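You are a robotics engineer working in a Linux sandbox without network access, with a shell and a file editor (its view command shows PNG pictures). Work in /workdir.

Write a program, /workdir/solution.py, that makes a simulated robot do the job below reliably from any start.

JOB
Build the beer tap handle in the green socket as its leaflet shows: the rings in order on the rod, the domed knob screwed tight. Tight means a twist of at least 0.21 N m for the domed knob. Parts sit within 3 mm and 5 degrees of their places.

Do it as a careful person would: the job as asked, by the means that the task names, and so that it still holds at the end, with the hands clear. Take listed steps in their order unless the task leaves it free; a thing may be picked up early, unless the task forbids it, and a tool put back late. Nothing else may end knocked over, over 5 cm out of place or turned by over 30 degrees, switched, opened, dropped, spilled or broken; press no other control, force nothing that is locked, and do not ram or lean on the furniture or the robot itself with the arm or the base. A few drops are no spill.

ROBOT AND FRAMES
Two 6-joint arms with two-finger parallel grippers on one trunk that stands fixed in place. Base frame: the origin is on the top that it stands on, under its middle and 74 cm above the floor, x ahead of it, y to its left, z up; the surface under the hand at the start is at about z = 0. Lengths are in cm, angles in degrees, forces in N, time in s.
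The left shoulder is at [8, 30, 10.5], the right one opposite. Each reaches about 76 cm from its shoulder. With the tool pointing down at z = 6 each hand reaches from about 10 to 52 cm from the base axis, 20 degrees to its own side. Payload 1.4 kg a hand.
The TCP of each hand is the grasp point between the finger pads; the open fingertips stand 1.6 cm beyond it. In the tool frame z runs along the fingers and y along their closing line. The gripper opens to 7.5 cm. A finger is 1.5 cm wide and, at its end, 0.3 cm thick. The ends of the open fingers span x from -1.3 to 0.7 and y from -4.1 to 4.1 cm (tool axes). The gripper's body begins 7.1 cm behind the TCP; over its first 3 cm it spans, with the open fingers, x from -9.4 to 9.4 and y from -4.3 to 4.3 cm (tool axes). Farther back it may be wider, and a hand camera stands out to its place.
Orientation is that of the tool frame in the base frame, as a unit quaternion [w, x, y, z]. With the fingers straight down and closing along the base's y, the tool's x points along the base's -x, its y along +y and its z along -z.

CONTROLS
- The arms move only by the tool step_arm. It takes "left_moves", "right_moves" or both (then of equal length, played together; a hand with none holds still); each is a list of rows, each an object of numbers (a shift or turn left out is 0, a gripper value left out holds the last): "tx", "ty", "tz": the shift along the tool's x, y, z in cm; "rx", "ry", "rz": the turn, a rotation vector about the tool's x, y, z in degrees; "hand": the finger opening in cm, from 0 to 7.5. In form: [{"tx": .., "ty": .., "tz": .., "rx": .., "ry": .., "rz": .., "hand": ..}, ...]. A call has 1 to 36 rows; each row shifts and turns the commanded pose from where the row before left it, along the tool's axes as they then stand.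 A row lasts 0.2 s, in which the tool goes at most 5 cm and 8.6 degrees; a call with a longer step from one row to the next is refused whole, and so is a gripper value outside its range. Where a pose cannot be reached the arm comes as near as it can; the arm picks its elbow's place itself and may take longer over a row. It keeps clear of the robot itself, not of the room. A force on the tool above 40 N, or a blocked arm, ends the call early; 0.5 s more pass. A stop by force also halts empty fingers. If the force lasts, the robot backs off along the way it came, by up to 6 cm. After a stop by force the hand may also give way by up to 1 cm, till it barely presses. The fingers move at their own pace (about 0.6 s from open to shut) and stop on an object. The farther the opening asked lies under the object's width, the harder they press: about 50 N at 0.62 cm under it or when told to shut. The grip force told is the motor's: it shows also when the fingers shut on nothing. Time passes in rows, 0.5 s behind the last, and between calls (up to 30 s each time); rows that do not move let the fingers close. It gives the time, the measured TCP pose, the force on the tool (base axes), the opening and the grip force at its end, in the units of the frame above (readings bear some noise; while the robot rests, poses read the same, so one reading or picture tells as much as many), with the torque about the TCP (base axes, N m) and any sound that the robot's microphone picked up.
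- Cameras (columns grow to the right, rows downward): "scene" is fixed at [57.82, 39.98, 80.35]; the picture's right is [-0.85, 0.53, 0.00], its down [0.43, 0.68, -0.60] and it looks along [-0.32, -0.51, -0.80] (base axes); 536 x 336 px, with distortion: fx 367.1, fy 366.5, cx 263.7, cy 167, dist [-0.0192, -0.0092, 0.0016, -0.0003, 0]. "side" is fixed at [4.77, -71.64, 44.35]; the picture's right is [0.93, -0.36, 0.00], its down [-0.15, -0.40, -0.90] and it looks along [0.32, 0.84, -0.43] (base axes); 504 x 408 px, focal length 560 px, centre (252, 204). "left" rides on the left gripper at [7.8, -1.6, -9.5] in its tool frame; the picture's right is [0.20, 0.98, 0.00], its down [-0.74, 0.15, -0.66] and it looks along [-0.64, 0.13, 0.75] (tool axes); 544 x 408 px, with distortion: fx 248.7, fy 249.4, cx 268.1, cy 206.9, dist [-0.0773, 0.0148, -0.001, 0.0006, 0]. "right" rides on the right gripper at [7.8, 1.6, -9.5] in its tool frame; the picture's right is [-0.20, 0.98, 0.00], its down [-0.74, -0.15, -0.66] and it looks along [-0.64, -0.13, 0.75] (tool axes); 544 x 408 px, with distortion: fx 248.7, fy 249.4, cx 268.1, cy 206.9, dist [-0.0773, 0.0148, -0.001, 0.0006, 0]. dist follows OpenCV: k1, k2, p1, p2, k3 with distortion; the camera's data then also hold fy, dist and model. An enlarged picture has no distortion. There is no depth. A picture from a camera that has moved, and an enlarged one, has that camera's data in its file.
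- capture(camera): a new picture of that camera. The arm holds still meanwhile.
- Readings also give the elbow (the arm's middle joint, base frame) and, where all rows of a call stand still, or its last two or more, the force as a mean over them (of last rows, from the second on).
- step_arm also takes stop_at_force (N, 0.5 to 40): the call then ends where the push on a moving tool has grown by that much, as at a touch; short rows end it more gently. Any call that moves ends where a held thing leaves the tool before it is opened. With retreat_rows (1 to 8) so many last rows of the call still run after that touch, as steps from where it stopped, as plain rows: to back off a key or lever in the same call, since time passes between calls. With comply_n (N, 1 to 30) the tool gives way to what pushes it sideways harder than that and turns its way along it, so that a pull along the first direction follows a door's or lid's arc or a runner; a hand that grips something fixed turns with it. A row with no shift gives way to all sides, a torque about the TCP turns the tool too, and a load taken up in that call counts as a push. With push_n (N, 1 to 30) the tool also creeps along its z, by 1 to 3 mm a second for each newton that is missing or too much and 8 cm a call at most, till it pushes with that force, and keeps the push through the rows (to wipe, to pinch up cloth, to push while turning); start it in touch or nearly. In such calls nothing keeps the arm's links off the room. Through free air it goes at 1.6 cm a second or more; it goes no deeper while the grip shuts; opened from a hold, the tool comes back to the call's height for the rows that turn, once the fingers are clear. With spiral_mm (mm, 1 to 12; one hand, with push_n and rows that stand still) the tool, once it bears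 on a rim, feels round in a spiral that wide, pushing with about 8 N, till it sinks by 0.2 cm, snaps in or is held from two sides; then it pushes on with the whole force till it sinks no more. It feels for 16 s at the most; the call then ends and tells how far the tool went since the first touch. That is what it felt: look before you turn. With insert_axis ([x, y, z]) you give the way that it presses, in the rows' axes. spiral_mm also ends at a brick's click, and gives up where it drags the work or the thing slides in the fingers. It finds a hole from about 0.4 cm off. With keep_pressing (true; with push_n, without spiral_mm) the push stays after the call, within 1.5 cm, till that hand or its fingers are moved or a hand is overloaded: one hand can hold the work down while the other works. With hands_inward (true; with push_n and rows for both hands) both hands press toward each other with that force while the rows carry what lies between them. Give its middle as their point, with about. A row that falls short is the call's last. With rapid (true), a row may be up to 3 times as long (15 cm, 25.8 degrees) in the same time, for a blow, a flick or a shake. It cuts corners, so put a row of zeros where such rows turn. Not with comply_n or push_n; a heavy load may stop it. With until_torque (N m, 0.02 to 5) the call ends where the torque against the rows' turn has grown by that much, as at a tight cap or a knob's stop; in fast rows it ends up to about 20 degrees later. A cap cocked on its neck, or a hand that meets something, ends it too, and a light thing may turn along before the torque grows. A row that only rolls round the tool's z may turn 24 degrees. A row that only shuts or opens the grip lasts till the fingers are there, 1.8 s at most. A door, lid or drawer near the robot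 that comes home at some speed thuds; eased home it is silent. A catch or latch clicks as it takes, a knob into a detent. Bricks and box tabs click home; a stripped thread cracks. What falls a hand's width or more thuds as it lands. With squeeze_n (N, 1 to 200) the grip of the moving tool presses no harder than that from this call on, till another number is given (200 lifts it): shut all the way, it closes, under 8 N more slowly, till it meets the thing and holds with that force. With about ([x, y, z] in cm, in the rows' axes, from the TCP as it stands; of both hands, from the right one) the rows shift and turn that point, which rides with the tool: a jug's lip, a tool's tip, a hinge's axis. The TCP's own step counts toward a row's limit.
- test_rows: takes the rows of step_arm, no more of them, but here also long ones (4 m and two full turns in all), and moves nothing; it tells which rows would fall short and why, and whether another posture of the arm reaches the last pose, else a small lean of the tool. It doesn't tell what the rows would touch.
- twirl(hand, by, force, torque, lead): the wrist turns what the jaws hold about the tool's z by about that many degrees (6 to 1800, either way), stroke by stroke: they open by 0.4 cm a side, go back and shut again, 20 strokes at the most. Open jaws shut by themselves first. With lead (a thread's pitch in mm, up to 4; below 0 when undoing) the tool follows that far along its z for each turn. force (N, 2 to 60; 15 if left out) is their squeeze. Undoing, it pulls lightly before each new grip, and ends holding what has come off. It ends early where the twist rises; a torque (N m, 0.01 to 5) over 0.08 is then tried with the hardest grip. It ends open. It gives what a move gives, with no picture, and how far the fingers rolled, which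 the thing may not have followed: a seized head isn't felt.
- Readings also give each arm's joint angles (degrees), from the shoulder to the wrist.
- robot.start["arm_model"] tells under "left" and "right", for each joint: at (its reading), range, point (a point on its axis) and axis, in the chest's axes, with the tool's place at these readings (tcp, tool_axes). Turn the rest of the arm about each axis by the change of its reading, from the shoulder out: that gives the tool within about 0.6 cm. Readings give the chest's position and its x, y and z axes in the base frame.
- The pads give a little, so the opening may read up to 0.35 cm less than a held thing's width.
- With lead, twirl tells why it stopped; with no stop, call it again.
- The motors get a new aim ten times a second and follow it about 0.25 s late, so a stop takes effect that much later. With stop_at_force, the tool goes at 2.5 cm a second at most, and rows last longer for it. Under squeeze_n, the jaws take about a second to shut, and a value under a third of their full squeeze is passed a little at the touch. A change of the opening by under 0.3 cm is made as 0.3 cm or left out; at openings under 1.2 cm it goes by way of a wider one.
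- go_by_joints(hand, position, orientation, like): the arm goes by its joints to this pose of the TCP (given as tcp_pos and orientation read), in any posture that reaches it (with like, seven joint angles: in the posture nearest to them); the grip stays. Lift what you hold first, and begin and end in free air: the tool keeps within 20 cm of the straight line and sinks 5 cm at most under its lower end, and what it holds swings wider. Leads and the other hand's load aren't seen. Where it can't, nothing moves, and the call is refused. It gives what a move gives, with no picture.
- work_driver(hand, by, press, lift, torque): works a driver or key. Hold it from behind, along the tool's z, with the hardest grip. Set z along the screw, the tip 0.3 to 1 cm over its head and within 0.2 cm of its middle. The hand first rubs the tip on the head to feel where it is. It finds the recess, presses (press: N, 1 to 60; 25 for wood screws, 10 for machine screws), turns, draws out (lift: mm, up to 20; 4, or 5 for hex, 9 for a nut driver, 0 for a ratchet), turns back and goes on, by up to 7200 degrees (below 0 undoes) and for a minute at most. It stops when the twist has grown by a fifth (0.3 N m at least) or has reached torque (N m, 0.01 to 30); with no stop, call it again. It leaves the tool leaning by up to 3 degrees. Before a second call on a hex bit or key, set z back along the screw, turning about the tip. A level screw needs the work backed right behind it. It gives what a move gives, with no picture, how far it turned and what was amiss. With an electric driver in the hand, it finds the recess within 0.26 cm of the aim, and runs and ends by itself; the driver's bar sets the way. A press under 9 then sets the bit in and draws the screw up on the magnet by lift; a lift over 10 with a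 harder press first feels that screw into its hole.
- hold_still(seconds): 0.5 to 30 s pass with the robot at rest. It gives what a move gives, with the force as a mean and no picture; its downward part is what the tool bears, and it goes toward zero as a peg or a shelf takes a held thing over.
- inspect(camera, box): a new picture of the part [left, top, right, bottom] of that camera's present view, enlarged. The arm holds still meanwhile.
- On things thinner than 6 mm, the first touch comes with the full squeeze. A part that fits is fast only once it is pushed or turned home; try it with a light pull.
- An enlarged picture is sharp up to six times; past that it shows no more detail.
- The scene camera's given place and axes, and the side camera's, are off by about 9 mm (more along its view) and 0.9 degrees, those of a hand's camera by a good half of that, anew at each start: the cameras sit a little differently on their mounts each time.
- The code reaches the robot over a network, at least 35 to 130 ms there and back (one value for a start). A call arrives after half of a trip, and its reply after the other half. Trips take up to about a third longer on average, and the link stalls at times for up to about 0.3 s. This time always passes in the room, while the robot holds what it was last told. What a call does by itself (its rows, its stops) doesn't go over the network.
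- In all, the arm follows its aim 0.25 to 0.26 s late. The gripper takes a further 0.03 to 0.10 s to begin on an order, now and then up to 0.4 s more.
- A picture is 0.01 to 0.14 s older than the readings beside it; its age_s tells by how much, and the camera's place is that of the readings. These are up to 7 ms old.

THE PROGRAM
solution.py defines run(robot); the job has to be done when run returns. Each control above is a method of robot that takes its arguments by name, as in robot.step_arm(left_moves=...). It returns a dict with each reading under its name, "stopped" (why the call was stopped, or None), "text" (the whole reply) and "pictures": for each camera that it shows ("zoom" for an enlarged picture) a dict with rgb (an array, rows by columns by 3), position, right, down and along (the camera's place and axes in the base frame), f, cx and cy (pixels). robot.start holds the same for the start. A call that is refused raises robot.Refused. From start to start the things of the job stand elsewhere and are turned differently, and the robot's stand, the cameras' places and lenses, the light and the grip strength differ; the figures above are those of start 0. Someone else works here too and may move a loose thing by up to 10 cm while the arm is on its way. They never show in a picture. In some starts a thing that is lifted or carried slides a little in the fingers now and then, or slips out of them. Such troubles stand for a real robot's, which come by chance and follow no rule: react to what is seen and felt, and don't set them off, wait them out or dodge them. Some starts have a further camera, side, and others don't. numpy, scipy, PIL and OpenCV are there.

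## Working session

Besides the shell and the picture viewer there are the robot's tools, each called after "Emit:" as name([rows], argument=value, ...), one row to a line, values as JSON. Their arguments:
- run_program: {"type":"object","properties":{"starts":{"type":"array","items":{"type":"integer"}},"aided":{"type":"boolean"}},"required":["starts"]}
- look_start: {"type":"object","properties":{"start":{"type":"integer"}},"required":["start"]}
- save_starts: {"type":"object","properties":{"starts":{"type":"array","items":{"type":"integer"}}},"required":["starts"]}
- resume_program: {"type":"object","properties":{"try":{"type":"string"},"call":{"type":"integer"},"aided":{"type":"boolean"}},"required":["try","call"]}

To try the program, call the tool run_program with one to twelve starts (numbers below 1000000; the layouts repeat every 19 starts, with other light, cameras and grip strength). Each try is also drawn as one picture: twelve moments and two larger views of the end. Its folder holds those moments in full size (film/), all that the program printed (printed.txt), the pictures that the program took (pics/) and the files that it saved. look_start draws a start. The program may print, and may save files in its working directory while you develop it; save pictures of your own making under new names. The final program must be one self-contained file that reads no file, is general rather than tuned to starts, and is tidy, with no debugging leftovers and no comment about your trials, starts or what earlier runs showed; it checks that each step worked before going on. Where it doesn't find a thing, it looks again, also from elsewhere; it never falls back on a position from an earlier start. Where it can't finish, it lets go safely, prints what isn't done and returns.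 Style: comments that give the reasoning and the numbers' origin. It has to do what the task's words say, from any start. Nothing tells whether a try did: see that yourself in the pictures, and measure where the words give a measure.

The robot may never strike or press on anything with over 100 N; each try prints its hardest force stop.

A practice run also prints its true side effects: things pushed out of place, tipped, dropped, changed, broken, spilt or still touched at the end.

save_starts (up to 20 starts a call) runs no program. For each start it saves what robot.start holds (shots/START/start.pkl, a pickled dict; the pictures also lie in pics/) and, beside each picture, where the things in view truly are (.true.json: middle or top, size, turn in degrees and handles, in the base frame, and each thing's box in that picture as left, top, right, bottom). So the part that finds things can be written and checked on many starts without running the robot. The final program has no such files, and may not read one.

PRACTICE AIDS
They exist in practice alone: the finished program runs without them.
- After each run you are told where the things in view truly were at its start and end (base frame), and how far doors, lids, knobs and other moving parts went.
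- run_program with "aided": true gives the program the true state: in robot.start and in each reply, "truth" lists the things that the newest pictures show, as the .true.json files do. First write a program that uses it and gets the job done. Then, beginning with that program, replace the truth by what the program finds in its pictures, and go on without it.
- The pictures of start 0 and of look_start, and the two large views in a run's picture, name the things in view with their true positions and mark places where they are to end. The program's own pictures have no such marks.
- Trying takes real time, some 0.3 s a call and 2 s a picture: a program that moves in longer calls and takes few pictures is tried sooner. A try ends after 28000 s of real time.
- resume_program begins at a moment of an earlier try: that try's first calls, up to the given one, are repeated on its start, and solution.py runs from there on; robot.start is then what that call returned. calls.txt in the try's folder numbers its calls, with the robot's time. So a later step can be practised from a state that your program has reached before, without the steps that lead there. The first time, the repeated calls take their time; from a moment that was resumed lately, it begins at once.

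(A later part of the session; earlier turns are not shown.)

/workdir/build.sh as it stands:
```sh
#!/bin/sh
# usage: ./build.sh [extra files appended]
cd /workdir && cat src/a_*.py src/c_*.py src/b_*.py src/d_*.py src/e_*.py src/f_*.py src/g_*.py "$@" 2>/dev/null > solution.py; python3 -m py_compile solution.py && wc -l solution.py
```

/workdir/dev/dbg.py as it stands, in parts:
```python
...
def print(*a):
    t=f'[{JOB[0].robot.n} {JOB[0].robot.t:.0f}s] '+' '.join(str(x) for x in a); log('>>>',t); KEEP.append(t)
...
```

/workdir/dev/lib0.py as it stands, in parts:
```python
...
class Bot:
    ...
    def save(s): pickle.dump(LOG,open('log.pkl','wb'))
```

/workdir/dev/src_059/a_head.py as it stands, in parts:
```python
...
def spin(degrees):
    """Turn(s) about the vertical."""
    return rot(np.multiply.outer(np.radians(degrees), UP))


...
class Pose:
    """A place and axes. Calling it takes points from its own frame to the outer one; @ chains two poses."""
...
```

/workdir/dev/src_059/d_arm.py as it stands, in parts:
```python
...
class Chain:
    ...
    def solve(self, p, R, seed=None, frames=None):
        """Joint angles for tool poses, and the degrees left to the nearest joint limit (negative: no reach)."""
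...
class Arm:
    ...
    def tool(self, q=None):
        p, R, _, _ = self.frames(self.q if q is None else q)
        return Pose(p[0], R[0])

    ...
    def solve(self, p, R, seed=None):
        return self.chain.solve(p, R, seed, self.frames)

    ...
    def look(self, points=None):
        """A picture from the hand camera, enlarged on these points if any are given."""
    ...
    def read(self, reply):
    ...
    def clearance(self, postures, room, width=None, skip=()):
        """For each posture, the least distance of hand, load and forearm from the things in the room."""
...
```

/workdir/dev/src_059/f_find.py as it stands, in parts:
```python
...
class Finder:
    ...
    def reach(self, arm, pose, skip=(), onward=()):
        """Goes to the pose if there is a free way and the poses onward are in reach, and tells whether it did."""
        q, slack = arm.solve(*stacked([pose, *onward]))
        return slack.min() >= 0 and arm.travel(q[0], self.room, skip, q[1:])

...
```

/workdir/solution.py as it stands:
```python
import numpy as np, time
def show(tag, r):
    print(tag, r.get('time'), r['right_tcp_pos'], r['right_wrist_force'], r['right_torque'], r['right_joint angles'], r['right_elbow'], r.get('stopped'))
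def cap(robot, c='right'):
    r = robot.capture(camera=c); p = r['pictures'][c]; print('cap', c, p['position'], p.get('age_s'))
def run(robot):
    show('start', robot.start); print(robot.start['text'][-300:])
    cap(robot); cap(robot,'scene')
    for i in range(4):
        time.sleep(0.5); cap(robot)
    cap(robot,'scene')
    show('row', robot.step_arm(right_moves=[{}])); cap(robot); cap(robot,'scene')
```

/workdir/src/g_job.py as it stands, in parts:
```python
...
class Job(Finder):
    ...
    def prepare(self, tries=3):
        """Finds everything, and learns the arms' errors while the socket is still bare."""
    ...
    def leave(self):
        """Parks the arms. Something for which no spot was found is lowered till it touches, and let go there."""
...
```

View /tmp/m063.png

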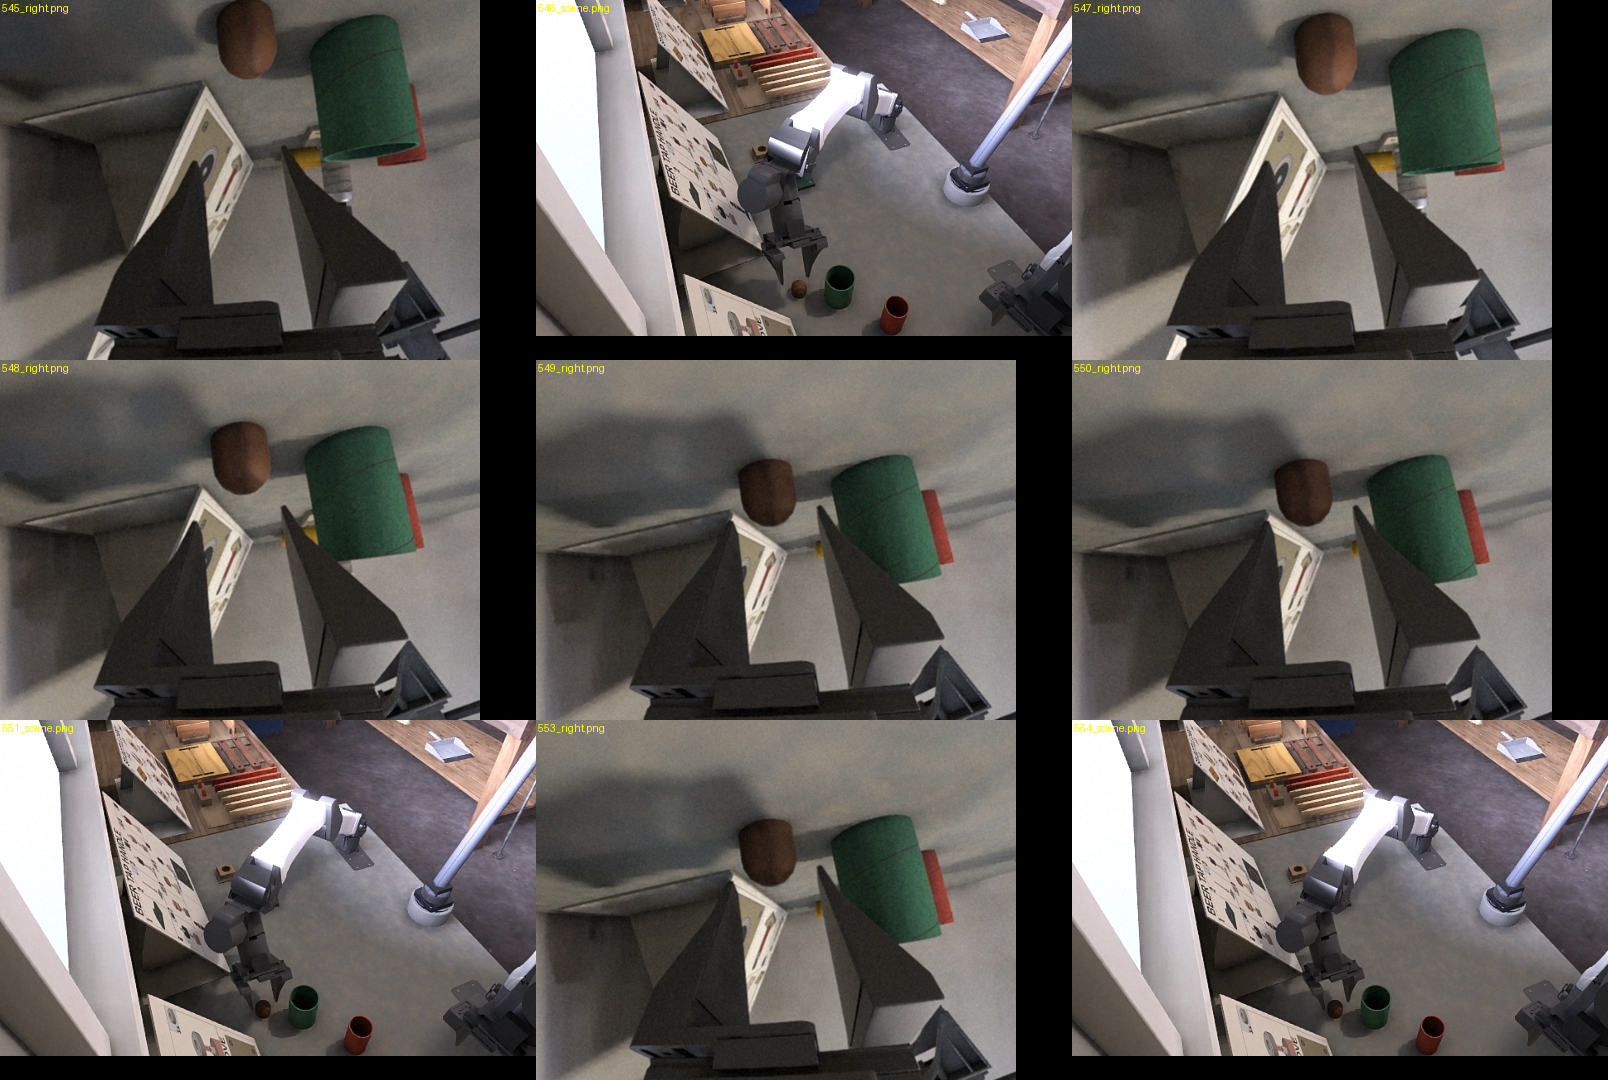

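```bash
cd /workdir && sed -n 60,173p src/d_arm.py; sed -n 268,350p src/d_arm.py; grep -n "def run" -B75 -A12 src/g_job.py | sed -n 1,100p
```

```text
def finger_points(side, width):
    return np.vstack([grid(np.linspace(back, 0.55, int((0.55 - back) / 1.5) + 2),
                           side * (width / 2 + np.array([0, thick])), [z]) for z, back, thick in FINGER])


def finger_outline(width):
    """The edges of both fingers that face the hand camera, in the tool's axes."""
    outer = np.array([[0.49, 0.31, 1.6], [0.51, 0.8, -1.25], [0.57, 2.32, -5.0]]) + [0, width / 2, 0]
    inner = np.array([[0.39, 0.06, 1.6], [-0.75, 0.05, 1.6], [-3.19, 0.05, -1.8]]) + [0, width / 2, 0]
    rows = np.vstack([path(outer, 14), line(outer[0], inner[0], 4), line(*inner[:2], 6), line(*inner[1:], 16)])
    return np.vstack([rows, rows * [1, -1, 1, 1, -1, 1]])


class Arm:
    """Moves one arm in true coordinates, in spite of soft joints and readings that are some degrees off."""

    # How far each joint's command must lead before the joint slides, and how much stiffer than the motor's
    # spring the friction holds until then. Both were measured as command minus reading after moves.
    DEAD_BAND = np.radians([0.3, 0.55, 0.55, 0.42, 0.38, 0.35])
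    STICKING = np.array([1.2, 1.8, 1.8, 1.8, 1.6, 1.4])
    # The plausible size of each error that calibration solves for, six numbers each: the joints' zeros, their sag
    # under the hand's weight, their scale, the base's pose (the socket defines the frame) and the camera's mount.
    ERROR_SPREAD = np.array([[0.03] * 6, [0.015] * 6, [0.01] * 6, [2, 2, 0.5, 0.015, 0.015, 0.02],
                             [0.5, 0.5, 0.5, 0.008, 0.008, 0.008]])

    def __init__(self, robot, name):
        self.robot, self.name, self.side = robot, name, 1 if name == "left" else -1
        self.chain = Chain(robot.start, name)
        self.lens = View(robot.start["pictures"][name])
        self.mount = self.chain.tool.inverse() @ self.lens.pose
        self.errors = np.zeros((5, 6))
        self.sightings = []              # (joints, camera pose as the socket's picture gives it, socket's middle)
        self.tcp_in_camera = None
        self.load = np.zeros((0, 3))     # corner points of what the hand holds, in the tool's axes
        self.bias = np.zeros(6)          # the part of command minus reading that is not friction
        self.read(robot.start)
        self.command = self.q.copy()

    def ask(self, control, **arguments):
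        try:
            return getattr(self.robot, control)(**arguments)
        except self.robot.Refused as refusal:
            raise Trouble(f"{control} was refused for the {self.name} arm: {refusal}") from refusal

    # -- where the hand truly is

    def frames(self, q, errors=None):
        """As the chain's, with the errors. The sag is that of the hand's weight on a lever of 30 cm."""
        zeros, sag, scale, base, _ = self.errors if errors is None else errors
        p, R, axes, points = self.chain.frames(q)
        weight_at = p + R @ [-4.4, 0, -14]
        moment = (np.cross(weight_at[:, None] - points, -UP) * axes).sum(2) / 30
        p, R, axes, points = self.chain.frames(q + zeros + sag * moment + scale * (q - self.chain.rest))
        stand = Pose(base[:3], EYE).turned(rot(base[3:]), self.chain.points[0] + base[:3])
        return stand(p), stand.R @ R, axes @ stand.R.T, stand(points)

    def tool(self, q=None):
        p, R, _, _ = self.frames(self.q if q is None else q)
        return Pose(p[0], R[0])

    def true_mount(self, errors=None):
        off = (self.errors if errors is None else errors)[4]
        return Pose(self.mount.p + off[:3], rot(off[3:]) @ self.mount.R)

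    def camera(self, q=None):
        return self.tool(q) @ self.true_mount()

    def solve(self, p, R, seed=None):
        return self.chain.solve(p, R, seed, self.frames)

    def bearing(self, point):
        """Degrees from the base's x to the point, seen from the shoulder."""
        return np.degrees(np.arctan2(*(point - self.chain.points[0])[1::-1]))

    def ready(self):
        return len(self.sightings) >= 3 and self.tcp_in_camera is not None

    def calibrate(self):
        """Fits the errors to the sightings of the socket (good to 0.5 mm and 0.25 degrees) and of the fingers."""
        q = np.array([s[0] for s in self.sightings])
        seen_R = np.array([s[1].R for s in self.sightings])
        marks = np.array([s[2] for s in self.sightings])
        in_camera = np.array([pose.inverse()(mark) for _, pose, mark in self.sightings])

        def misfit(x):
            errors = x.reshape(5, 6) * self.ERROR_SPREAD
            mount = self.true_mount(errors)
            p, R, _, _ = self.frames(q, errors)
            shift = p + np.einsum("nij,nj->ni", R, mount(in_camera)) - marks
            turn = np.degrees(rotvec(seen_R @ (R @ mount.R).transpose(0, 2, 1)))
            fingers = []
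            if self.tcp_in_camera is not None:             # a picture tells distance less well than direction
                fingers = (mount.inverse().p - self.tcp_in_camera) / [0.02, 0.02, 0.06]
            return np.r_[shift.ravel() / 0.05, turn.ravel() / 0.25, fingers, x]

        best = least_squares(misfit, (self.errors / self.ERROR_SPREAD).ravel(), loss="soft_l1", f_scale=3, max_nfev=15)
        self.errors = best.x.reshape(5, 6) * self.ERROR_SPREAD

    def sight_fingers(self):
        """Finds how the camera sits on the hand from the empty fingers' outline at two openings."""
        sights = []
        for width in (4.0, 7.5):
            self.grip(width)
            view = View(self.ask("inspect", camera=self.name, box=[160, 120, 400, 300])["pictures"]["zoom"])
            view.pose = Pose(np.zeros(3), EYE)
            sights.append((view, lambda eye, rows=finger_outline(self.width): rows))
        given = self.mount.inverse()
        guess, _ = match(*sights[1], [given.shifted([0, 0, d]) for d in np.arange(-1.6, 1.7, 0.4)], 1.5)
        pose, share = fit(sights, guess, [0.5] * 3 + [0.004] * 3, given, spans=WIDE_SPANS)
        if share > 0.5:
            self.tcp_in_camera = pose.p

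    # -- pictures

        self.glide(Pose(np.r_[place[:2], HIGH[0]], aim(self.bearing(place), 22)))

    def settle(self, pose, within=0.04, tries=6):
        """Corrects in free air till the tool is this near the pose; a degree counts like 0.15 cm."""
        for _ in range(tries):
            now = self.tool()
            turn = np.degrees(np.linalg.norm(rotvec(pose.R @ now.R.T)))
            if max(np.linalg.norm(pose.p - now.p), 0.15 * turn) < within:
                return
            self.glide(pose)

    def shake(self, strength=2.0, count=10):
        """A fading tremor about the command. It leaves the joints free of friction, and works a part into a fit."""
        swings = np.r_[np.linspace(strength, 0.1, count) * (-1.0) ** np.arange(count), 0]
        self.send(self.command + swings[:, None] * self.DEAD_BAND)

    # -- keeping clear

    def hand_points(self, width):
        """Points on the fingers, the gripper's body (as described) and the camera with its bracket, in tool axes."""
        camera = self.mount.p + [0.8, 0, -0.9]
        return np.vstack([finger_points(-1, width), finger_points(1, width),
                          grid(np.linspace(-9.4, 0.8, 8), np.linspace(-4.5, 4.5, 7), [-7.1, -9.8]),
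                          camera + grid([-1.5, 0, 1.5], [-1.5, 1.5], [-1.5, 0, 1.5]),
                          np.linspace([-1.5, 0, -13], camera, 8)])

    def clearance(self, postures, room, width=None, skip=()):
        """For each posture, the least distance of hand, load and forearm from the things in the room."""
        hand = np.vstack([self.hand_points(self.width if width is None else width), self.load])
        p, R, _, joints = self.frames(postures)
        back = R.transpose(0, 2, 1)
        forearm = joints[:, 2:3] + np.linspace(0.3, 1, 7)[:, None] * (joints[:, 3:4] - joints[:, 2:3])
        links = np.concatenate([p[:, None] + grid([-4.4], [0], [-12, -15, -18]) @ back, joints[:, 4:5], forearm], 1)
        hand = p[:, None] + hand @ back
        from_shoulder, upper_arm = hand - joints[:, 1:2], joints[:, 2:3] - joints[:, 1:2]
        along = np.clip((from_shoulder * upper_arm).sum(2) / (upper_arm ** 2).sum(2), 0, 1)
        own = np.linalg.norm(from_shoulder - along[..., None] * upper_arm, axis=2).min(1)
        return np.min([room.distance(hand, skip).min(1), room.distance(links, skip).min(1) - LINK, own - LINK - 0.4], 0)

    def may_pass(self, postures):
        """Asks the robot whether it would go through these postures; it knows its own body better than clearance()."""
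        rows = self.rows(postures + self.bias)
        return "fall short" not in self.ask("test_rows", **{self.name + "_moves": rows})["text"]

    def ways(self, goal, room, skip=()):
        """Lists of postures that lead to goal with 1.5 cm to spare (less only if an end has less)."""
        ends = np.array([self.q, goal])
        need = min(1.5, self.clearance(ends, room, skip=skip).min() - 0.3)

        def free(a, b):
            postures = np.linspace(a, b, int(np.abs(a - b).max() / 0.03) + 3)     # the hand moves about 1 cm a step
            return self.clearance(postures, room, skip=skip).min() > need

        if free(*ends):
            yield list(ends)
        p, R, _, _ = self.frames(ends)
        random, exits = np.random.default_rng(0), ([], [])            # postures that each end has a free way to
        for attempt in range(200):       # up and over, ever higher and wider, at times drawn in towards the shoulder
            via = p + random.normal(0, min(attempt / 10, 6), (2, 3))
            via += (self.chain.points[0] - via) * random.uniform(0, 0.4, (2, 1)) * (attempt % 3 == 2)
            via[:, 2] = random.uniform(np.minimum(p[:, 2], 23 - attempt / 50), np.minimum(p[:, 2] + 4 + attempt, 25))
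            yaws = heading(R) + random.normal(0, attempt / 8, 2)
            via, slack = self.solve(via, R if attempt % 2 else aim(yaws, 28))
            for end in (0, 1):
                if slack[end] > 3 and free(ends[end], via[end]):
                    exits[end].append(via[end])
                    for other in exits[1 - end][-6:]:
                        if free(via[end], other):
                            yield [ends[0], *[via[end], other][::1 - 2 * end], ends[1]]
                            break

    def steps(self, way):
        """The way's postures row by row. A row may have 5 cm and 8.6 degrees."""
        postures = []
        for a, b in zip(way[:-1], way[1:]):
            p, R, _, _ = self.frames(np.linspace(a, b, 21))
            shift = 20 * np.linalg.norm(np.diff(p, axis=0), axis=1).max()
            turn = 20 * np.degrees(np.linalg.norm(rotvec(R[:-1].transpose(0, 2, 1) @ R[1:]), axis=1).max())
            part = np.linspace(0, 1, int(max(shift / 3, turn / 5.5)) + 3)[1:, None]
            part -= 0.04 * np.sin(2 * np.pi * part)        # softer at both ends, a quarter faster between
            postures += list(a + part * (b - a))
        return np.array(postures)

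558-            for seat in tried:
559-                pose, _ = locate(view, kind.outline, [seat], 0.4, [0.1, 0.1, 0.3, 0.01, 0.01, 0.001])
560-                points, tangents = placed(kind.outline, view, pose)
561-                upper = points[:, 2] > pose.p[2] + kind.height / 5          # the stack alone would show the lower rim
562-                edges = view.edges(*view.normals(points[upper], tangents[upper]), 3)
563-                fits.append((on_edge(view, pose, *edges).mean(), pose))
564-            share, pose = max(fits, key=first)
565-            self.trace("sits", kind.name, view, kind.outline, pose, share)
566-            if share > (0.46 if kind is self.threaded else 0.62):       # the leaflet behind has outlines of its own
567-                self.hanging = pose.p[2]
568-                if pose.p[2] < self.stack_top + 0.35:
569-                    break
570-        else:
571-            return False
572-        if kind is KNOB and self.twist < TORQUE_AIM:
573-            return False
574-        self.stack_top, self.hanging = self.stack_top + kind.height, None
575-        self.room.posts["stack"] = (*self.socket.p[:2], 2.1, self.stack_top)
576-        self.loose.remove(kind)
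577-        return True
578-
579-    # -- the knob
580-
581-    def screw_on(self, kind):
582-        """Turns the knob stroke by stroke. The hand leans, so a stroke swings all of it round the rod."""
583-        arm, loose = self.right, self.hanging is None
584-        grip = self.fetch(kind) if loose else hold(GRASP_HEIGHT * UP, 0).inverse()
585-        for swing in (55, 45, 35, 25):
586-            middle, merit = self.on_rod(grip, (KNOB_START + 0.5, self.stack_top), (-swing, 0, swing))
587-            if merit > 2.5:
588-                break
589-        if loose:
590-            height, top = KNOB_START, self.put_on(kind, middle, 1.5, TIP_HEIGHT + 0.4 - KNOB_START - 0.2)
591-            grip = self.held[2]
592-        else:
593-            height, grip, top = self.hanging, self.grip_on_rod(kind, middle, 15), arm.tool()
594-        axis, turned_from, self.twist = (top @ grip).p * [1, 1, 0], middle, 0.0
595-
596-        def turn(start, end, z, free):
597-            yaws = np.linspace(start, end, int(abs(end - start) / 6) + 2)[1:]
598-            poses = [Pose(axis + z * UP, spin(yaw)) @ grip.inverse() for yaw in yaws]
599-            postures, slack = arm.solve(*stacked(poses), arm.q)
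600-            if slack.min() < 0:
601-                raise Trouble("the wrist cannot make the stroke")
602-            arm.follow(postures, free)
603-            return poses[-1]
604-
605-        for _ in range(int(11 * 180 / swing)):             # it takes about six turns
606-            if height > self.stack_top + PITCH / 2:        # running down, in a light grip that slips at the seat
607-                turn(turned_from, middle - swing, height - 0.35, False)
608-                self.idle_torques.append(arm.torque[2])
609-                height -= PITCH * (turned_from - middle + swing) / 360
610-                self.trace_knob(height, arm.torque[2])
611-            else:
612-                height = self.stack_top
613-                for yaw in np.arange(turned_from, middle - swing + 1, -5):
614-                    turn(yaw, yaw - 5, height - 0.2, False)
615-                    self.twist = arm.torque[2] - np.median(self.idle_torques[:12] or 0.1)
616-                    self.trace_knob(height, self.twist)
617-                    if self.twist > TORQUE_AIM:
618-                        print(f"The knob is tight: {self.twist:.2f} N m, where {TIGHT} are asked.")
619-                        return self.let_go(arm, opening(kind))
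620-            arm.glide(arm.tool(), free=False)
621-            arm.grip(opening(kind))
622-            self.held, turned_from = None, middle + swing
623-            arm.settle(turn(middle - swing, turned_from, height, True), 0.08, 2)
624-            arm.grip(0, 15 if height > self.stack_top + PITCH / 2 else 45)
625-            if arm.width < 1.4 * kind.radius:
626-                raise Trouble("the knob is no longer on the rod")
627-        raise Trouble("the knob does not get tight")
628-
629-    def trace_knob(self, *args):
630-        pass
631-
632-
633:def run(robot):
634-    job = Job(robot)
635-    try:
636-        job.build()
637-        print("The tap handle is built.")
638-    except Exception as trouble:         # whatever has gone wrong, the hands have to let go safely
639-        print(f"Giving up: {trouble}. Not done: {', '.join(kind.name for kind in job.undone)}.")
640-        job.recover(for_good=True)
641-    job.leave()
```

```bash
cd /workdir && grep -n "def build" -B48 -A62 src/g_job.py; grep -n "def best_heading" -A24 src/*.py
```

```text
1-
2-
3-# ---------------------------------------------------------------- the job
4-
5-# The wrist reaches the top of the rod only with the fingers leaning outward, so all is gripped at this tilt.
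6-TILT = 25
7-GRASP_HEIGHT = 1.9       # of the TCP over a part's foot: the fingertips, 1.6 cm beyond, stay just above that
8-ROD_GRASP = 10.6         # over the rod's foot: as low as it can be with the rod's tip clear of the palm
9-HOVER = 4.0              # lifts fingertips and load over the tallest part
10-PITCH, KNOB_START = 0.125, 17.0          # the rod's M8 thread, and the height of the knob's foot where it begins
11-TIGHT, TORQUE_AIM = 0.21, 0.34           # N m; the aim leaves room for the reading's error, about 0.08
12-
13-
14-def hold(axis_point, yaw, tilt=TILT, behind=None):
15-    """The tool's pose for holding an upright thing. The pads' middle lies 1 cm beyond the TCP."""
16-    behind = np.sin(np.radians(tilt)) if behind is None else behind
17-    return Pose(axis_point - behind * spin(yaw)[:, 0], aim(yaw, tilt))
18-
19-
20-def opening(kind):
21-    return 2 * kind.radius + 1.6
22-
23-
24-class Job(Finder):
25-    def __init__(self, robot):
26-        super().__init__(robot)
27-        self.undone = [ROD, *PARTS]
28-        self.stack_top = ROD_SEAT + FERRULE_TOP
29-        self.held = None                 # (arm, kind, its pose in the tool's axes) while something is carried
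30-        self.misses = []                 # (arm, tilt) of the picks that have gone wrong since the last good one
31-        self.threaded = None             # the part that was last felt to go onto the rod
32-        self.hanging = None              # the height of a part that is on the rod but not home
33-        self.idle_torques = []           # readings while the knob turns freely: the joints' friction
34-        self.twist = 0.0                 # the most that the knob has been tightened with
35-
36:    def build(self):
37-        self.prepare()
38-        self.persist(ROD, self.set_rod, self.rod_stands)
39-        for ring in RINGS:
40-            self.persist(ring, self.thread, self.sits)
41-        self.persist(KNOB, self.screw_on, self.sits)
42-
43-    def persist(self, kind, step, worked, tries=6):
44-        """Does a step till the pictures show that it has worked."""
45-        for _ in range(tries):
46-            try:
47-                step(kind)
48-            except Trouble as trouble:
49-                print(f"Trouble with the {kind.name}: {trouble}.")
50-                self.recover()
51-            try:
52-                if not self.held and worked(kind):
53-                    return self.undone.remove(kind)
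54-            except Trouble as trouble:
55-                print(f"Trouble in looking at the {kind.name}: {trouble}.")
56-        raise Trouble(f"the {kind.name} did not get to its place in {tries} tries")
57-
58-    # -- before anything is touched
59-
60-    def prepare(self, tries=3):
61-        """Finds everything, and learns the arms' errors while the socket is still bare."""
62-        for arm in self.arms:
63-            arm.withdraw()
64-        for stage in (self.find_socket, self.learn_arms, self.find_rod, self.find_parts):
65-            for attempt in range(1, tries + 1):
66-                try:
67-                    stage()
68-                    break
69-                except Trouble as trouble:
70-                    if attempt == tries:
71-                        raise
72-                    print(f"Looking again: {trouble}.")
73-
74-    def learn_arms(self):
75-        for arm in self.arms:
76-            self.calibrate(arm, HIGH, 5)
77-        if not self.right.ready():       # the left arm only helps out, so the job can go on without it
78-            raise Trouble("the right hand's camera could not be calibrated")
79-        self.chart()
80-
81-    def find_rod(self):
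82-        self.holder = None
83-        self.room.posts.pop("holder", None)
84-        if not self.search(lambda: self.holder is not None, self.socket.p, 15):
85-            raise Trouble("the rod's holder was not found")
86-        if not self.rod_in_holder(4):
87-            self.find_dropped_rod()
88-
89-    def find_parts(self):
90-        """Now the hands may go low, so the right arm is calibrated there too. A missed part is sought in its turn."""
91-        self.room.least_height = 2.4     # with the 1.5 cm that every way keeps, this clears any part
92-        self.search(lambda: len(self.things) == len(PARTS), self.socket.p, 25)
93-        self.chart()
94-        self.calibrate(self.right, (6, 14), 5)
95-
96-    # -- moves that all steps use
97-
98-    def best_heading(self, arm, poses, width, skip, headings=None):
src/g_job.py:98:    def best_heading(self, arm, poses, width, skip, headings=None):
src/g_job.py-99-        """The heading at which the tool takes all of poses(heading) most freely, and its merit (negative: none does).
src/g_job.py-100-
src/g_job.py-101-        The merit has up to 2.5 for the cm of room round the hand, 1 for joints far from their limits, and 1 for a
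src/g_job.py-102-        hand that is in line with its arm.
src/g_job.py-103-        """
src/g_job.py-104-        bearing = arm.bearing(poses(0)[0].p)
src/g_job.py-105-        headings = bearing + np.arange(-135, 136, 5) if headings is None else np.array(headings)
src/g_job.py-106-        tried = [pose for h in headings for pose in poses(h)]
src/g_job.py-107-        q, slack = arm.solve(*stacked(tried))
src/g_job.py-108-        slack = slack.reshape(len(headings), -1).min(1)
src/g_job.py-109-        room = arm.clearance(q, self.room, width, skip).reshape(len(headings), -1).min(1)
src/g_job.py-110-        merit = np.minimum(room, 2.5) + np.minimum(slack, 20) / 20 + 1 - np.abs(wrap(headings - bearing, 360)) / 180
src/g_job.py-111-        merit[(room < 0.3) | (slack < 3)] = -1
src/g_job.py-112-        return headings[merit.argmax()], merit.max()
src/g_job.py-113-
src/g_job.py-114-    def sink(self, arm, top, start, depth, step, give=0.5):
src/g_job.py-115-        """Lowers the tool under the pose top, from start to depth, till it lags by give. Returns how far it is down.
src/g_job.py-116-
src/g_job.py-117-        The arm yields about 5 N/cm, so the lag tells of a touch long before the force reading does.
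src/g_job.py-118-        """
src/g_job.py-119-        for asked in np.linspace(start, depth, int((depth - start) / step) + 2)[1:]:
src/g_job.py-120-            arm.glide(top.shifted(-asked * UP), 0.6, free=False)
src/g_job.py-121-            sunk = top.p[2] - arm.tool().p[2]
src/g_job.py-122-            if asked - sunk > give:
```

```bash
cd /workdir && cat > dev/exp_lag.py <<'E'

# ======================= experiment: how long after a move does the picture still change?
def flow(a,b):
    ga,gb=(cv2.equalizeHist(cv2.cvtColor(v.rgb,cv2.COLOR_RGB2GRAY)) for v in (a,b))
    pts=cv2.goodFeaturesToTrack(ga,300,0.01,6,mask=(a.hidden==0).astype(np.uint8)*(np.arange(408)[:,None]<260).astype(np.uint8))
    nxt,st,_=cv2.calcOpticalFlowPyrLK(ga,gb,pts,None,winSize=(25,25),maxLevel=5)
    d=np.linalg.norm((nxt-pts)[st[:,0]==1][:,0],axis=1)
    return np.percentile(d,[50,80])
def run(robot):
    job=Job(robot); job.prepare(); arm=job.right; rng=np.random.default_rng(1)
    np.set_printoptions(precision=1,suppress=True,linewidth=170)
    home=Pose(arm.chain.points[0]*[1,1,0]+[22,12,21.5],aim(25,22))
    for want in [12,16,20,24,28,32,36,42,50,60,80,14,18,22,26,30,34,40]:
        for _ in range(4000):
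            b=rng.uniform(15,60); r=rng.uniform(25,62); tilt=rng.choice([10,25,25,35,42])
            p=arm.chain.points[0]*[1,1,0]+r*spin(b)[:,0]+5.9*UP
            pose=Pose(p,aim(b+rng.uniform(-45,45),tilt)); q,slack=arm.solve(pose.p,pose.R)
            if slack[0]>3 and abs(np.degrees(q[0,2])-want)<1.5 and arm.clearance(q,job.room)[0]>1: break
        else: print(want,'none'); continue
        job.go(arm,home); robot.hold_still(seconds=1)
        if not job.reach(arm,pose): print(want,'no way'); continue
        t0=arm.tool().p; v0=arm.look()
        arm.read(robot.hold_still(seconds=2.5)); v1=arm.look()
        print(want,'q',np.degrees(arm.q),'r %.0f tilt %d'%(r,tilt),'err0',t0-pose.p,'err1',arm.tool().p-pose.p,'flow',flow(v0,v1))
    job.leave()
E
./build.sh dev/exp_lag.py
```

```text
1949 solution.py
```

Emit:
run_program(starts=[129,124])

```text
start 129: the program ran to its end; ended at 331 s after 206 calls; force stops 0; side effects: none; picture: runs/064_start129/film.png
truly, at the start (base frame, cm): core rod middle [43.2, -32.0, 8.6], turned -72.0 degrees; brown foot ring middle [32.1, -4.8, 1.1], turned 115.0 degrees; pale ring middle [48.1, -25.3, 0.8], turned -103.0 degrees; red cone ring middle [40.2, 0.8, 1.2], turned 52.0 degrees; black ring middle [44.4, -9.0, 0.8], turned 143.0 degrees; label barrel middle [22.3, -26.1, 1.5], turned 43.0 degrees; oak shoulder ring middle [27.7, -38.0, 0.8], turned -174.0 degrees; domed knob middle [48.4, 10.1, 1.6], turned -78.0 degrees; black thumb nut middle [37.5, 36.0, 12.5], turned -90.0 degrees; clamp washer middle [37.5, 36.0, 10.7], turned 90.0 degrees; worn sleeve middle [37.5, 36.0, 6.2], turned 90.0 degrees; red sleeve middle [34.5, 23.0, 3.8], turned 90.0 degrees; wide green sleeve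 middle [41.5, 14.0, 3.8], turned 90.0 degrees; leaflet middle [61.9, 36.0, 13.3], turned -90.0 degrees; leaflet middle [62.1, -21.3, 13.3], turned -88.0 degrees; pale slat middle [21.9, -55.6, 2.3], turned 0.0 degrees
truly, at the end (base frame, cm): core rod middle [43.0, -32.1, 8.6], turned -72.0 degrees; brown foot ring middle [32.1, -4.8, 1.1], turned 115.0 degrees; pale ring middle [48.1, -25.3, 0.8], turned -103.0 degrees; red cone ring middle [40.2, 0.8, 1.2], turned 52.0 degrees; black ring middle [44.4, -9.0, 0.8], turned 143.0 degrees; label barrel middle [22.3, -26.1, 1.5], turned 43.0 degrees; oak shoulder ring middle [27.7, -38.0, 0.8], turned -174.0 degrees; domed knob middle [48.4, 10.1, 1.6], turned -78.0 degrees; red sleeve middle [34.5, 23.0, 3.8], turned 90.0 degrees; pale slat middle [21.9, -55.6, 2.3], turned 0.0 degrees; pale slat middle [21.9, -59.8, 2.3], turned 0.0 degrees; wide green sleeve middle [41.5, 14.0, 3.8], turned 90.0 degrees; pale slat middle [21.9, -64.0, 2.3], turned 0.0 degrees; leaflet middle [61.9, 36.0, 13.3], turned -90.0 degrees; pale slat middle [21.9, -68.2, 2.3], turned 0.0 degrees; handle peg middle [39.0, -68.3, 3.2], turned -90.0 degrees
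12 none
16 none
20 q [ 36.7  65.2  17.3  82.1 107.8  41.5] r 51 tilt 25 err0 [-0.2 -0.1  0.9] err1 [-0.1  0.   0.7] flow [36.  45.1]
24 none
28 q [48.5 60.1 26.8 85.9 91.3  6.1] r 46 tilt 10 err0 [-0.3 -0.2  0.3] err1 [-0.1 -0.1  0.4] flow [10.6 12. ]
32 q [ 46.5  62.6  29.   53.2 111.1  23.9] r 58 tilt 42 err0 [-0.1 -0.1  0.3] err1 [0.1 0.2 0.7] flow [4.6 7. ]
36 q [ 38.2  59.   33.2  61.5  69.9 -33.7] r 55 tilt 35 err0 [-0.  -0.   0.5] err1 [0.  0.  0.5] flow [0.7 1.8]
42 q [ 52.7  53.5  40.5  80.7  85.2 -30. ] r 45 tilt 10 err0 [-0.2 -0.2 -0.1] err1 [-0.2 -0.1 -0.1] flow [1.5 2.8]
50 q [38.  49.4 49.  60.2 94.   5.8] r 50 tilt 25 err0 [-0.1  0.   0.3] err1 [-0.   0.   0.3] flow [0.8 1.6]
60 q [ 36.1  42.2  61.6  60.3  73.7 -41.3] r 47 tilt 25 err0 [-0.2 -0.3  0.1] err1 [-0.1 -0.2  0.1] flow [1.2 2.2]
80 q [30.4 31.9 79.1 47.1 90.9 -0.5] r 44 tilt 25 err0 [0.  0.3 0.1] err1 [0.  0.3 0.2] flow [0.9 2.2]
14 none
18 none
22 none
26 q [ 40.6  60.3  26.8  73.6 105.   32.2] r 51 tilt 25 err0 [0.4 0.3 1.3] err1 [0.3 0.2 1. ] flow [ 9.7 11.7]
30 q [38.2 62.9 29.5 48.  83.6 -9.2] r 60 tilt 42 err0 [-0.1  0.2  1. ] err1 [-0.1  0.3  0.6] flow [5.7 9. ]
34 q [ 34.9  60.9  31.6  59.4  60.1 -42.7] r 56 tilt 42 err0 [0.  0.4 0.8] err1 [0.  0.4 0.6] flow [3. 4.]
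40 q [41.3 52.7 42.1 79.1 89.3 -6.6] r 45 tilt 10 err0 [-0.4 -0.4  0. ] err1 [-0.3 -0.3 -0. ] flow [1.2 2.3]

start 124: the program ran to its end; ended at 362 s after 223 calls; force stops 0; side effects: none; picture: runs/064_start124/film.png
truly, at the start (base frame, cm): core rod middle [43.0, -17.0, 8.6], turned -70.0 degrees; brown foot ring middle [31.4, -12.8, 1.1], turned 75.0 degrees; pale ring middle [23.0, -25.6, 0.8], turned 41.0 degrees; red cone ring middle [23.8, 5.4, 1.2], turned -137.0 degrees; black ring middle [30.7, -30.7, 0.8], turned -123.0 degrees; label barrel middle [36.4, 5.7, 1.5], turned -54.0 degrees; oak shoulder ring middle [32.1, -23.2, 0.8], turned -88.0 degrees; domed knob middle [24.1, -9.7, 1.6], turned 137.0 degrees; wide green sleeve middle [41.5, 29.0, 3.8], turned 90.0 degrees; red sleeve middle [34.5, 38.0, 3.8], turned 90.0 degrees; black thumb nut middle [37.5, 51.0, 12.5], turned -90.0 degrees; clamp washer middle [37.5, 51.0, 10.7], turned 90.0 degrees; worn sleeve middle [37.5, 51.0, 6.2], turned 90.0 degrees; pale slat middle [21.9, -40.6, 2.3], turned 0.0 degrees; handle peg middle [39.0, -53.3, 3.2], turned -90.0 degrees; pale slat middle [21.9, -44.8, 2.3], turned 0.0 degrees
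truly, at the end (base frame, cm): core rod middle [43.0, -17.0, 8.6], turned -70.0 degrees; brown foot ring middle [31.4, -12.8, 1.1], turned 75.0 degrees; pale ring middle [23.0, -25.6, 0.8], turned 41.0 degrees; red cone ring middle [23.8, 5.4, 1.2], turned -137.0 degrees; black ring middle [30.7, -30.7, 0.8], turned -123.0 degrees; label barrel middle [36.4, 5.7, 1.5], turned -54.0 degrees; oak shoulder ring middle [32.1, -23.2, 0.8], turned -88.0 degrees; domed knob middle [24.1, -9.7, 1.6], turned 137.0 degrees; pale slat middle [21.9, -40.6, 2.3], turned 0.0 degrees; pale slat middle [21.9, -44.8, 2.3], turned 0.0 degrees; red sleeve middle [34.5, 38.0, 3.8], turned 90.0 degrees; black thumb nut middle [37.5, 51.0, 12.5], turned -90.0 degrees; pale slat middle [21.9, -49.0, 2.3], turned 0.0 degrees; clamp washer middle [37.5, 51.0, 10.7], turned 90.0 degrees; pale slat middle [21.9, -53.2, 2.3], turned 0.0 degrees; wide green sleeve middle [41.5, 29.0, 3.8], turned 90.0 degrees
12 none
16 none
20 none
24 q [ 54.6  64.3  20.1  72.9 106.4  38.4] r 56 tilt 25 err0 [0.3 0.2 0. ] err1 [0.3 0.3 0.1] flow [0.4 0.6]
28 q [ 47.9  62.   24.5  67.5  76.9 -29.4] r 57 tilt 25 err0 [0.4 0.2 0.3] err1 [0.4 0.4 0.3] flow [4.1 6.8]
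32 q [ 47.5  56.9  34.2  64.9 104.8  33.6] r 56 tilt 25 err0 [-0.1  0.1  0.3] err1 [-0.1  0.1  0.3] flow [0.5 1. ]
36 q [ 57.8  56.9  32.7  79.3  84.3 -33. ] r 50 tilt 10 err0 [0.1 0.1 0.3] err1 [-0.   0.2  0.3] flow [0.4 0.7]
42 q [ 48.2  55.1  40.8  47.1  79.7 -15. ] r 60 tilt 35 err0 [ 0.3 -0.1  0.4] err1 [0.3 0.  0.4] flow [0.5 1. ]
50 q [ 45.3  51.4  50.   39.5  66.6 -29.6] r 61 tilt 42 err0 [ 0.2 -0.4  0.4] err1 [ 0.1 -0.4  0.4] flow [0.3 0.6]
60 q [ 49.6  42.5  60.5  52.7 102.8  30. ] r 52 tilt 25 err0 [ 0.  -0.   0.1] err1 [0.  0.1 0.2] flow [0.6 0.9]
80 q [ 54.7  33.7  78.3  33.1 104.   21. ] r 53 tilt 35 err0 [-0.1  0.1  0. ] err1 [-0.2  0.1  0.1] flow [0.7 1.3]
14 q [ 56.9  69.4  13.8  61.3 104.3  21.2] r 61 tilt 35 err0 [-0.3 -0.4 -0.4] err1 [ 0.   0.2 -0.1] flow [10.5 12.9]
18 none
22 q [53.2 66.8 18.8 57.8 99.6 13.8] r 62 tilt 35 err0 [0.1 0.1 0.2] err1 [-0.   0.   0.1] flow [0.9 1.5]
26 q [ 44.5  61.   26.2  71.4 107.6  42.5] r 56 tilt 25 err0 [0.2 0.1 0.1] err1 [0.2 0.2 0.3] flow [1.5 1.9]
30 q [ 48.8  61.1  29.5  51.3  81.8 -12. ] r 62 tilt 35 err0 [0.4 0.  0.5] err1 [0.3 0.1 0.5] flow [0.4 0.9]
34 q [ 46.8  58.2  32.5  61.8  83.2 -15.7] r 57 tilt 25 err0 [0.2 0.2 0.1] err1 [0.1 0.3 0.2] flow [0.5 0.8]
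40 q [ 59.2  53.5  39.1  76.5  84.  -35.4] r 50 tilt 10 err0 [-0.1  0.1  0.4] err1 [-0.2  0.1  0.3] flow [0.8 1.1]
```

```bash
cd /workdir && grep -n "def work_in" -A36 src/g_job.py; grep -n "def thread" -A48 src/g_job.py; grep -n -E "inspect|capture" runs/059_start123/calls.txt | awk '{printf "%s:%s ", $1,$2}' | tail -c 900; echo; ls runs/059_start123/pics | grep png | tail -n 40 | tr '\n' ' '
```

```text
126:    def work_in(self, arm, top, depth, step):
127-        """Sinks a part into its fit, with a tremor wherever it catches. Returns how far it is down."""
128-        sunk = 0.0
129-        for _ in range(5):
130-            sunk = self.sink(arm, top, min(sunk, depth), depth, step)
131-            if sunk > depth - 0.2:
132-                break
133-            caught = sunk
134-            arm.shake()
135-            sunk = top.p[2] - arm.tool().p[2]
136-            if sunk < caught + 0.25:
137-                break
138-        return sunk
139-
140-    def let_go(self, arm, width):
141-        """Opens where the hand stands, and leaves: level if the rod may be between the fingers, else upward."""
142-        now = arm.tool()
143-        arm.glide(now, free=False)
144-        arm.grip(width)
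145-        arm.load = arm.load[:0]
146-        if self.held and self.held[0] is arm:
147-            self.held = None
148-        all_but_rod = ["table", *(name for name in self.room.posts if name != "rod")]
149-        if arm.clearance([arm.q], self.room, 0, all_but_rod) < 1:
150-            ahead = spin(heading(now.R))[:, 0]             # 5.5 cm take the fingertips past the widest ring
151-            arm.glide(now.shifted(0.7 * UP - np.copysign(5.5, ahead @ now.R[:, 2]) * ahead))
152-        elif now.p[2] < GRASP_HEIGHT + HOVER:
153-            arm.glide(now.shifted((GRASP_HEIGHT + HOVER - now.p[2]) * UP))
154-
155-    def recover(self, for_good=False):
156-        """After trouble: what is still in the fingers is set down, and the hand gets clear.
157-
158-        The rod stands on the table only just, so it stays in the hand while there is another try.
159-        """
160-        for arm in self.arms:
161-            try:
162-                if self.held and self.held[0] is arm:
529:    def thread(self, kind):
530-        arm, loose = self.right, self.hanging is None
531-        lowest = max(self.stack_top, TIP_HEIGHT - 8.8)             # its seat, or where the rod's tip nears the palm
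532-        height = TIP_HEIGHT + 0.4 if loose else self.hanging
533-        grip = self.fetch(kind) if loose else hold(GRASP_HEIGHT * UP, 0).inverse()
534-        yaw, merit = self.on_rod(grip, (height + 1.8, lowest))
535-        if merit < 0:
536-            raise Trouble(f"the {kind.name} cannot be held over the rod")
537-        depth = min(2.6, max(height - lowest, 0.5))                # past the shoulder under the thread, which may catch
538-        if loose:
539-            top = self.put_on(kind, yaw, depth, 1.0)               # 6 mm of rod in its bore hold it captive
540-        else:
541-            self.grip_on_rod(kind, yaw, 12)
542-            top = arm.tool()
543-            arm.shake()
544-            self.work_in(arm, top, depth, 0.35)
545-        if top.p[2] - arm.tool().p[2] > depth - 0.3:
546-            self.sink(arm, top, depth, max(height - lowest, depth), 1.2, 0.8)
547-        self.let_go(arm, opening(kind))                            # it slides the rest of the way
548-
549-    def sits(self, kind):
550-        """Whether the part shows on top of the stack, which it then counts to. Notes if it hangs higher on the rod."""
551-        self.hanging = None
552-        if kind in self.things:
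553-            return False
554-        seats = [Pose(self.socket.p + z * UP, EYE) for z in np.arange(self.stack_top, TIP_HEIGHT, 0.7)]
555-        for glance, _ in enumerate(self.glances(np.vstack([seats[0](kind.box(0)), seats[-1](kind.box(0))]))):
556-            tried, fits = seats if glance else seats[:1], []
557-            view = self.right.look(np.vstack([seat(kind.box(1.0)) for seat in tried]))
558-            for seat in tried:
559-                pose, _ = locate(view, kind.outline, [seat], 0.4, [0.1, 0.1, 0.3, 0.01, 0.01, 0.001])
560-                points, tangents = placed(kind.outline, view, pose)
561-                upper = points[:, 2] > pose.p[2] + kind.height / 5          # the stack alone would show the lower rim
562-                edges = view.edges(*view.normals(points[upper], tangents[upper]), 3)
563-                fits.append((on_edge(view, pose, *edges).mean(), pose))
564-            share, pose = max(fits, key=first)
565-            self.trace("sits", kind.name, view, kind.outline, pose, share)
566-            if share > (0.46 if kind is self.threaded else 0.62):       # the leaflet behind has outlines of its own
567-                self.hanging = pose.p[2]
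568-                if pose.p[2] < self.stack_top + 0.35:
569-                    break
570-        else:
571-            return False
572-        if kind is KNOB and self.twist < TORQUE_AIM:
573-            return False
574-        self.stack_top, self.hanging = self.stack_top + kind.height, None
575-        self.room.posts["stack"] = (*self.socket.p[:2], 2.1, self.stack_top)
576-        self.loose.remove(kind)
577-        return True
6:40.8 49:49:43.8 50:50:44.0 53:53:46.4 54:54:46.6 57:57:50.0 58:58:50.2 63:63:59.5 64:64:59.7 65:65:60.0 66:66:60.3 67:67:60.6 68:68:60.8 69:69:61.1 70:70:61.4 71:71:61.7 72:72:62.0 75:75:64.1 76:76:64.4 77:77:64.7 78:78:65.0 79:79:65.1 80:80:65.3 83:83:67.2 86:86:70.4 89:89:75.2 92:92:78.5 95:95:80.8 98:98:84.2 101:101:86.7 105:105:91.6 110:110:98.4 116:116:103.8 121:121:106.8 141:141:126.2 145:145:133.1 150:150:138.4 153:153:143.3 170:170:160.2 174:174:163.9 179:179:170.0 182:182:174.1 202:202:192.7 206:206:197.6 215:215:206.6 218:218:210.0 243:243:232.6 247:247:239.0 256:256:247.9 259:259:252.7 283:283:274.2 287:287:280.9 292:292:286.6 295:295:290.6 311:311:306.0 321:321:316.2 337:337:331.6 353:353:346.9 367:367:363.4 383:383:378.5 391:391:386.6 394:394:390.5 415:415:409.1 419:419:415.0 432:432:428.4 435:435:431.8 455:455:449.0 459:459:455.0 468:468:463.8 471:471:467.5 653:653:796.4 
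125_zoom.png 132_zoom.png 137_zoom.png 160_zoom.png 165_zoom.png 170_zoom.png 174_zoom.png 193_zoom.png 197_zoom.png 203_zoom.png 206_zoom.png 228_zoom.png 232_zoom.png 242_zoom.png 246_zoom.png 272_zoom.png 277_zoom.png 287_zoom.png 290_zoom.png 316_zoom.png 320_zoom.png 325_zoom.png 329_zoom.png 346_zoom.png 356_zoom.png 373_zoom.png 390_zoom.png 405_zoom.png 422_zoom.png 430_zoom.png 433_zoom.png 455_zoom.png 459_zoom.png 473_zoom.png 476_zoom.png 497_zoom.png 501_zoom.png 510_zoom.png 514_zoom.png 705_zoom.png 
```

```bash
cd /workdir && python3 - <<'E'
from PIL import Image, ImageDraw
import glob,os
ns=[320,325,329,346,356,373,390,405,422,430,433,455]
W,H=480,360
im=Image.new('RGB',(4*W,3*H))
for i,n in enumerate(ns):
    a=Image.open(f'runs/059_start123/pics/{n}_zoom.png').convert('RGB'); a.thumbnail((W,H)); ImageDraw.Draw(a).text((2,2),str(n),fill=(255,255,0)); im.paste(a,((i%4)*W,(i//4)*H))
im.save('/tmp/m123.png')
E
```

```text
(no output)
```

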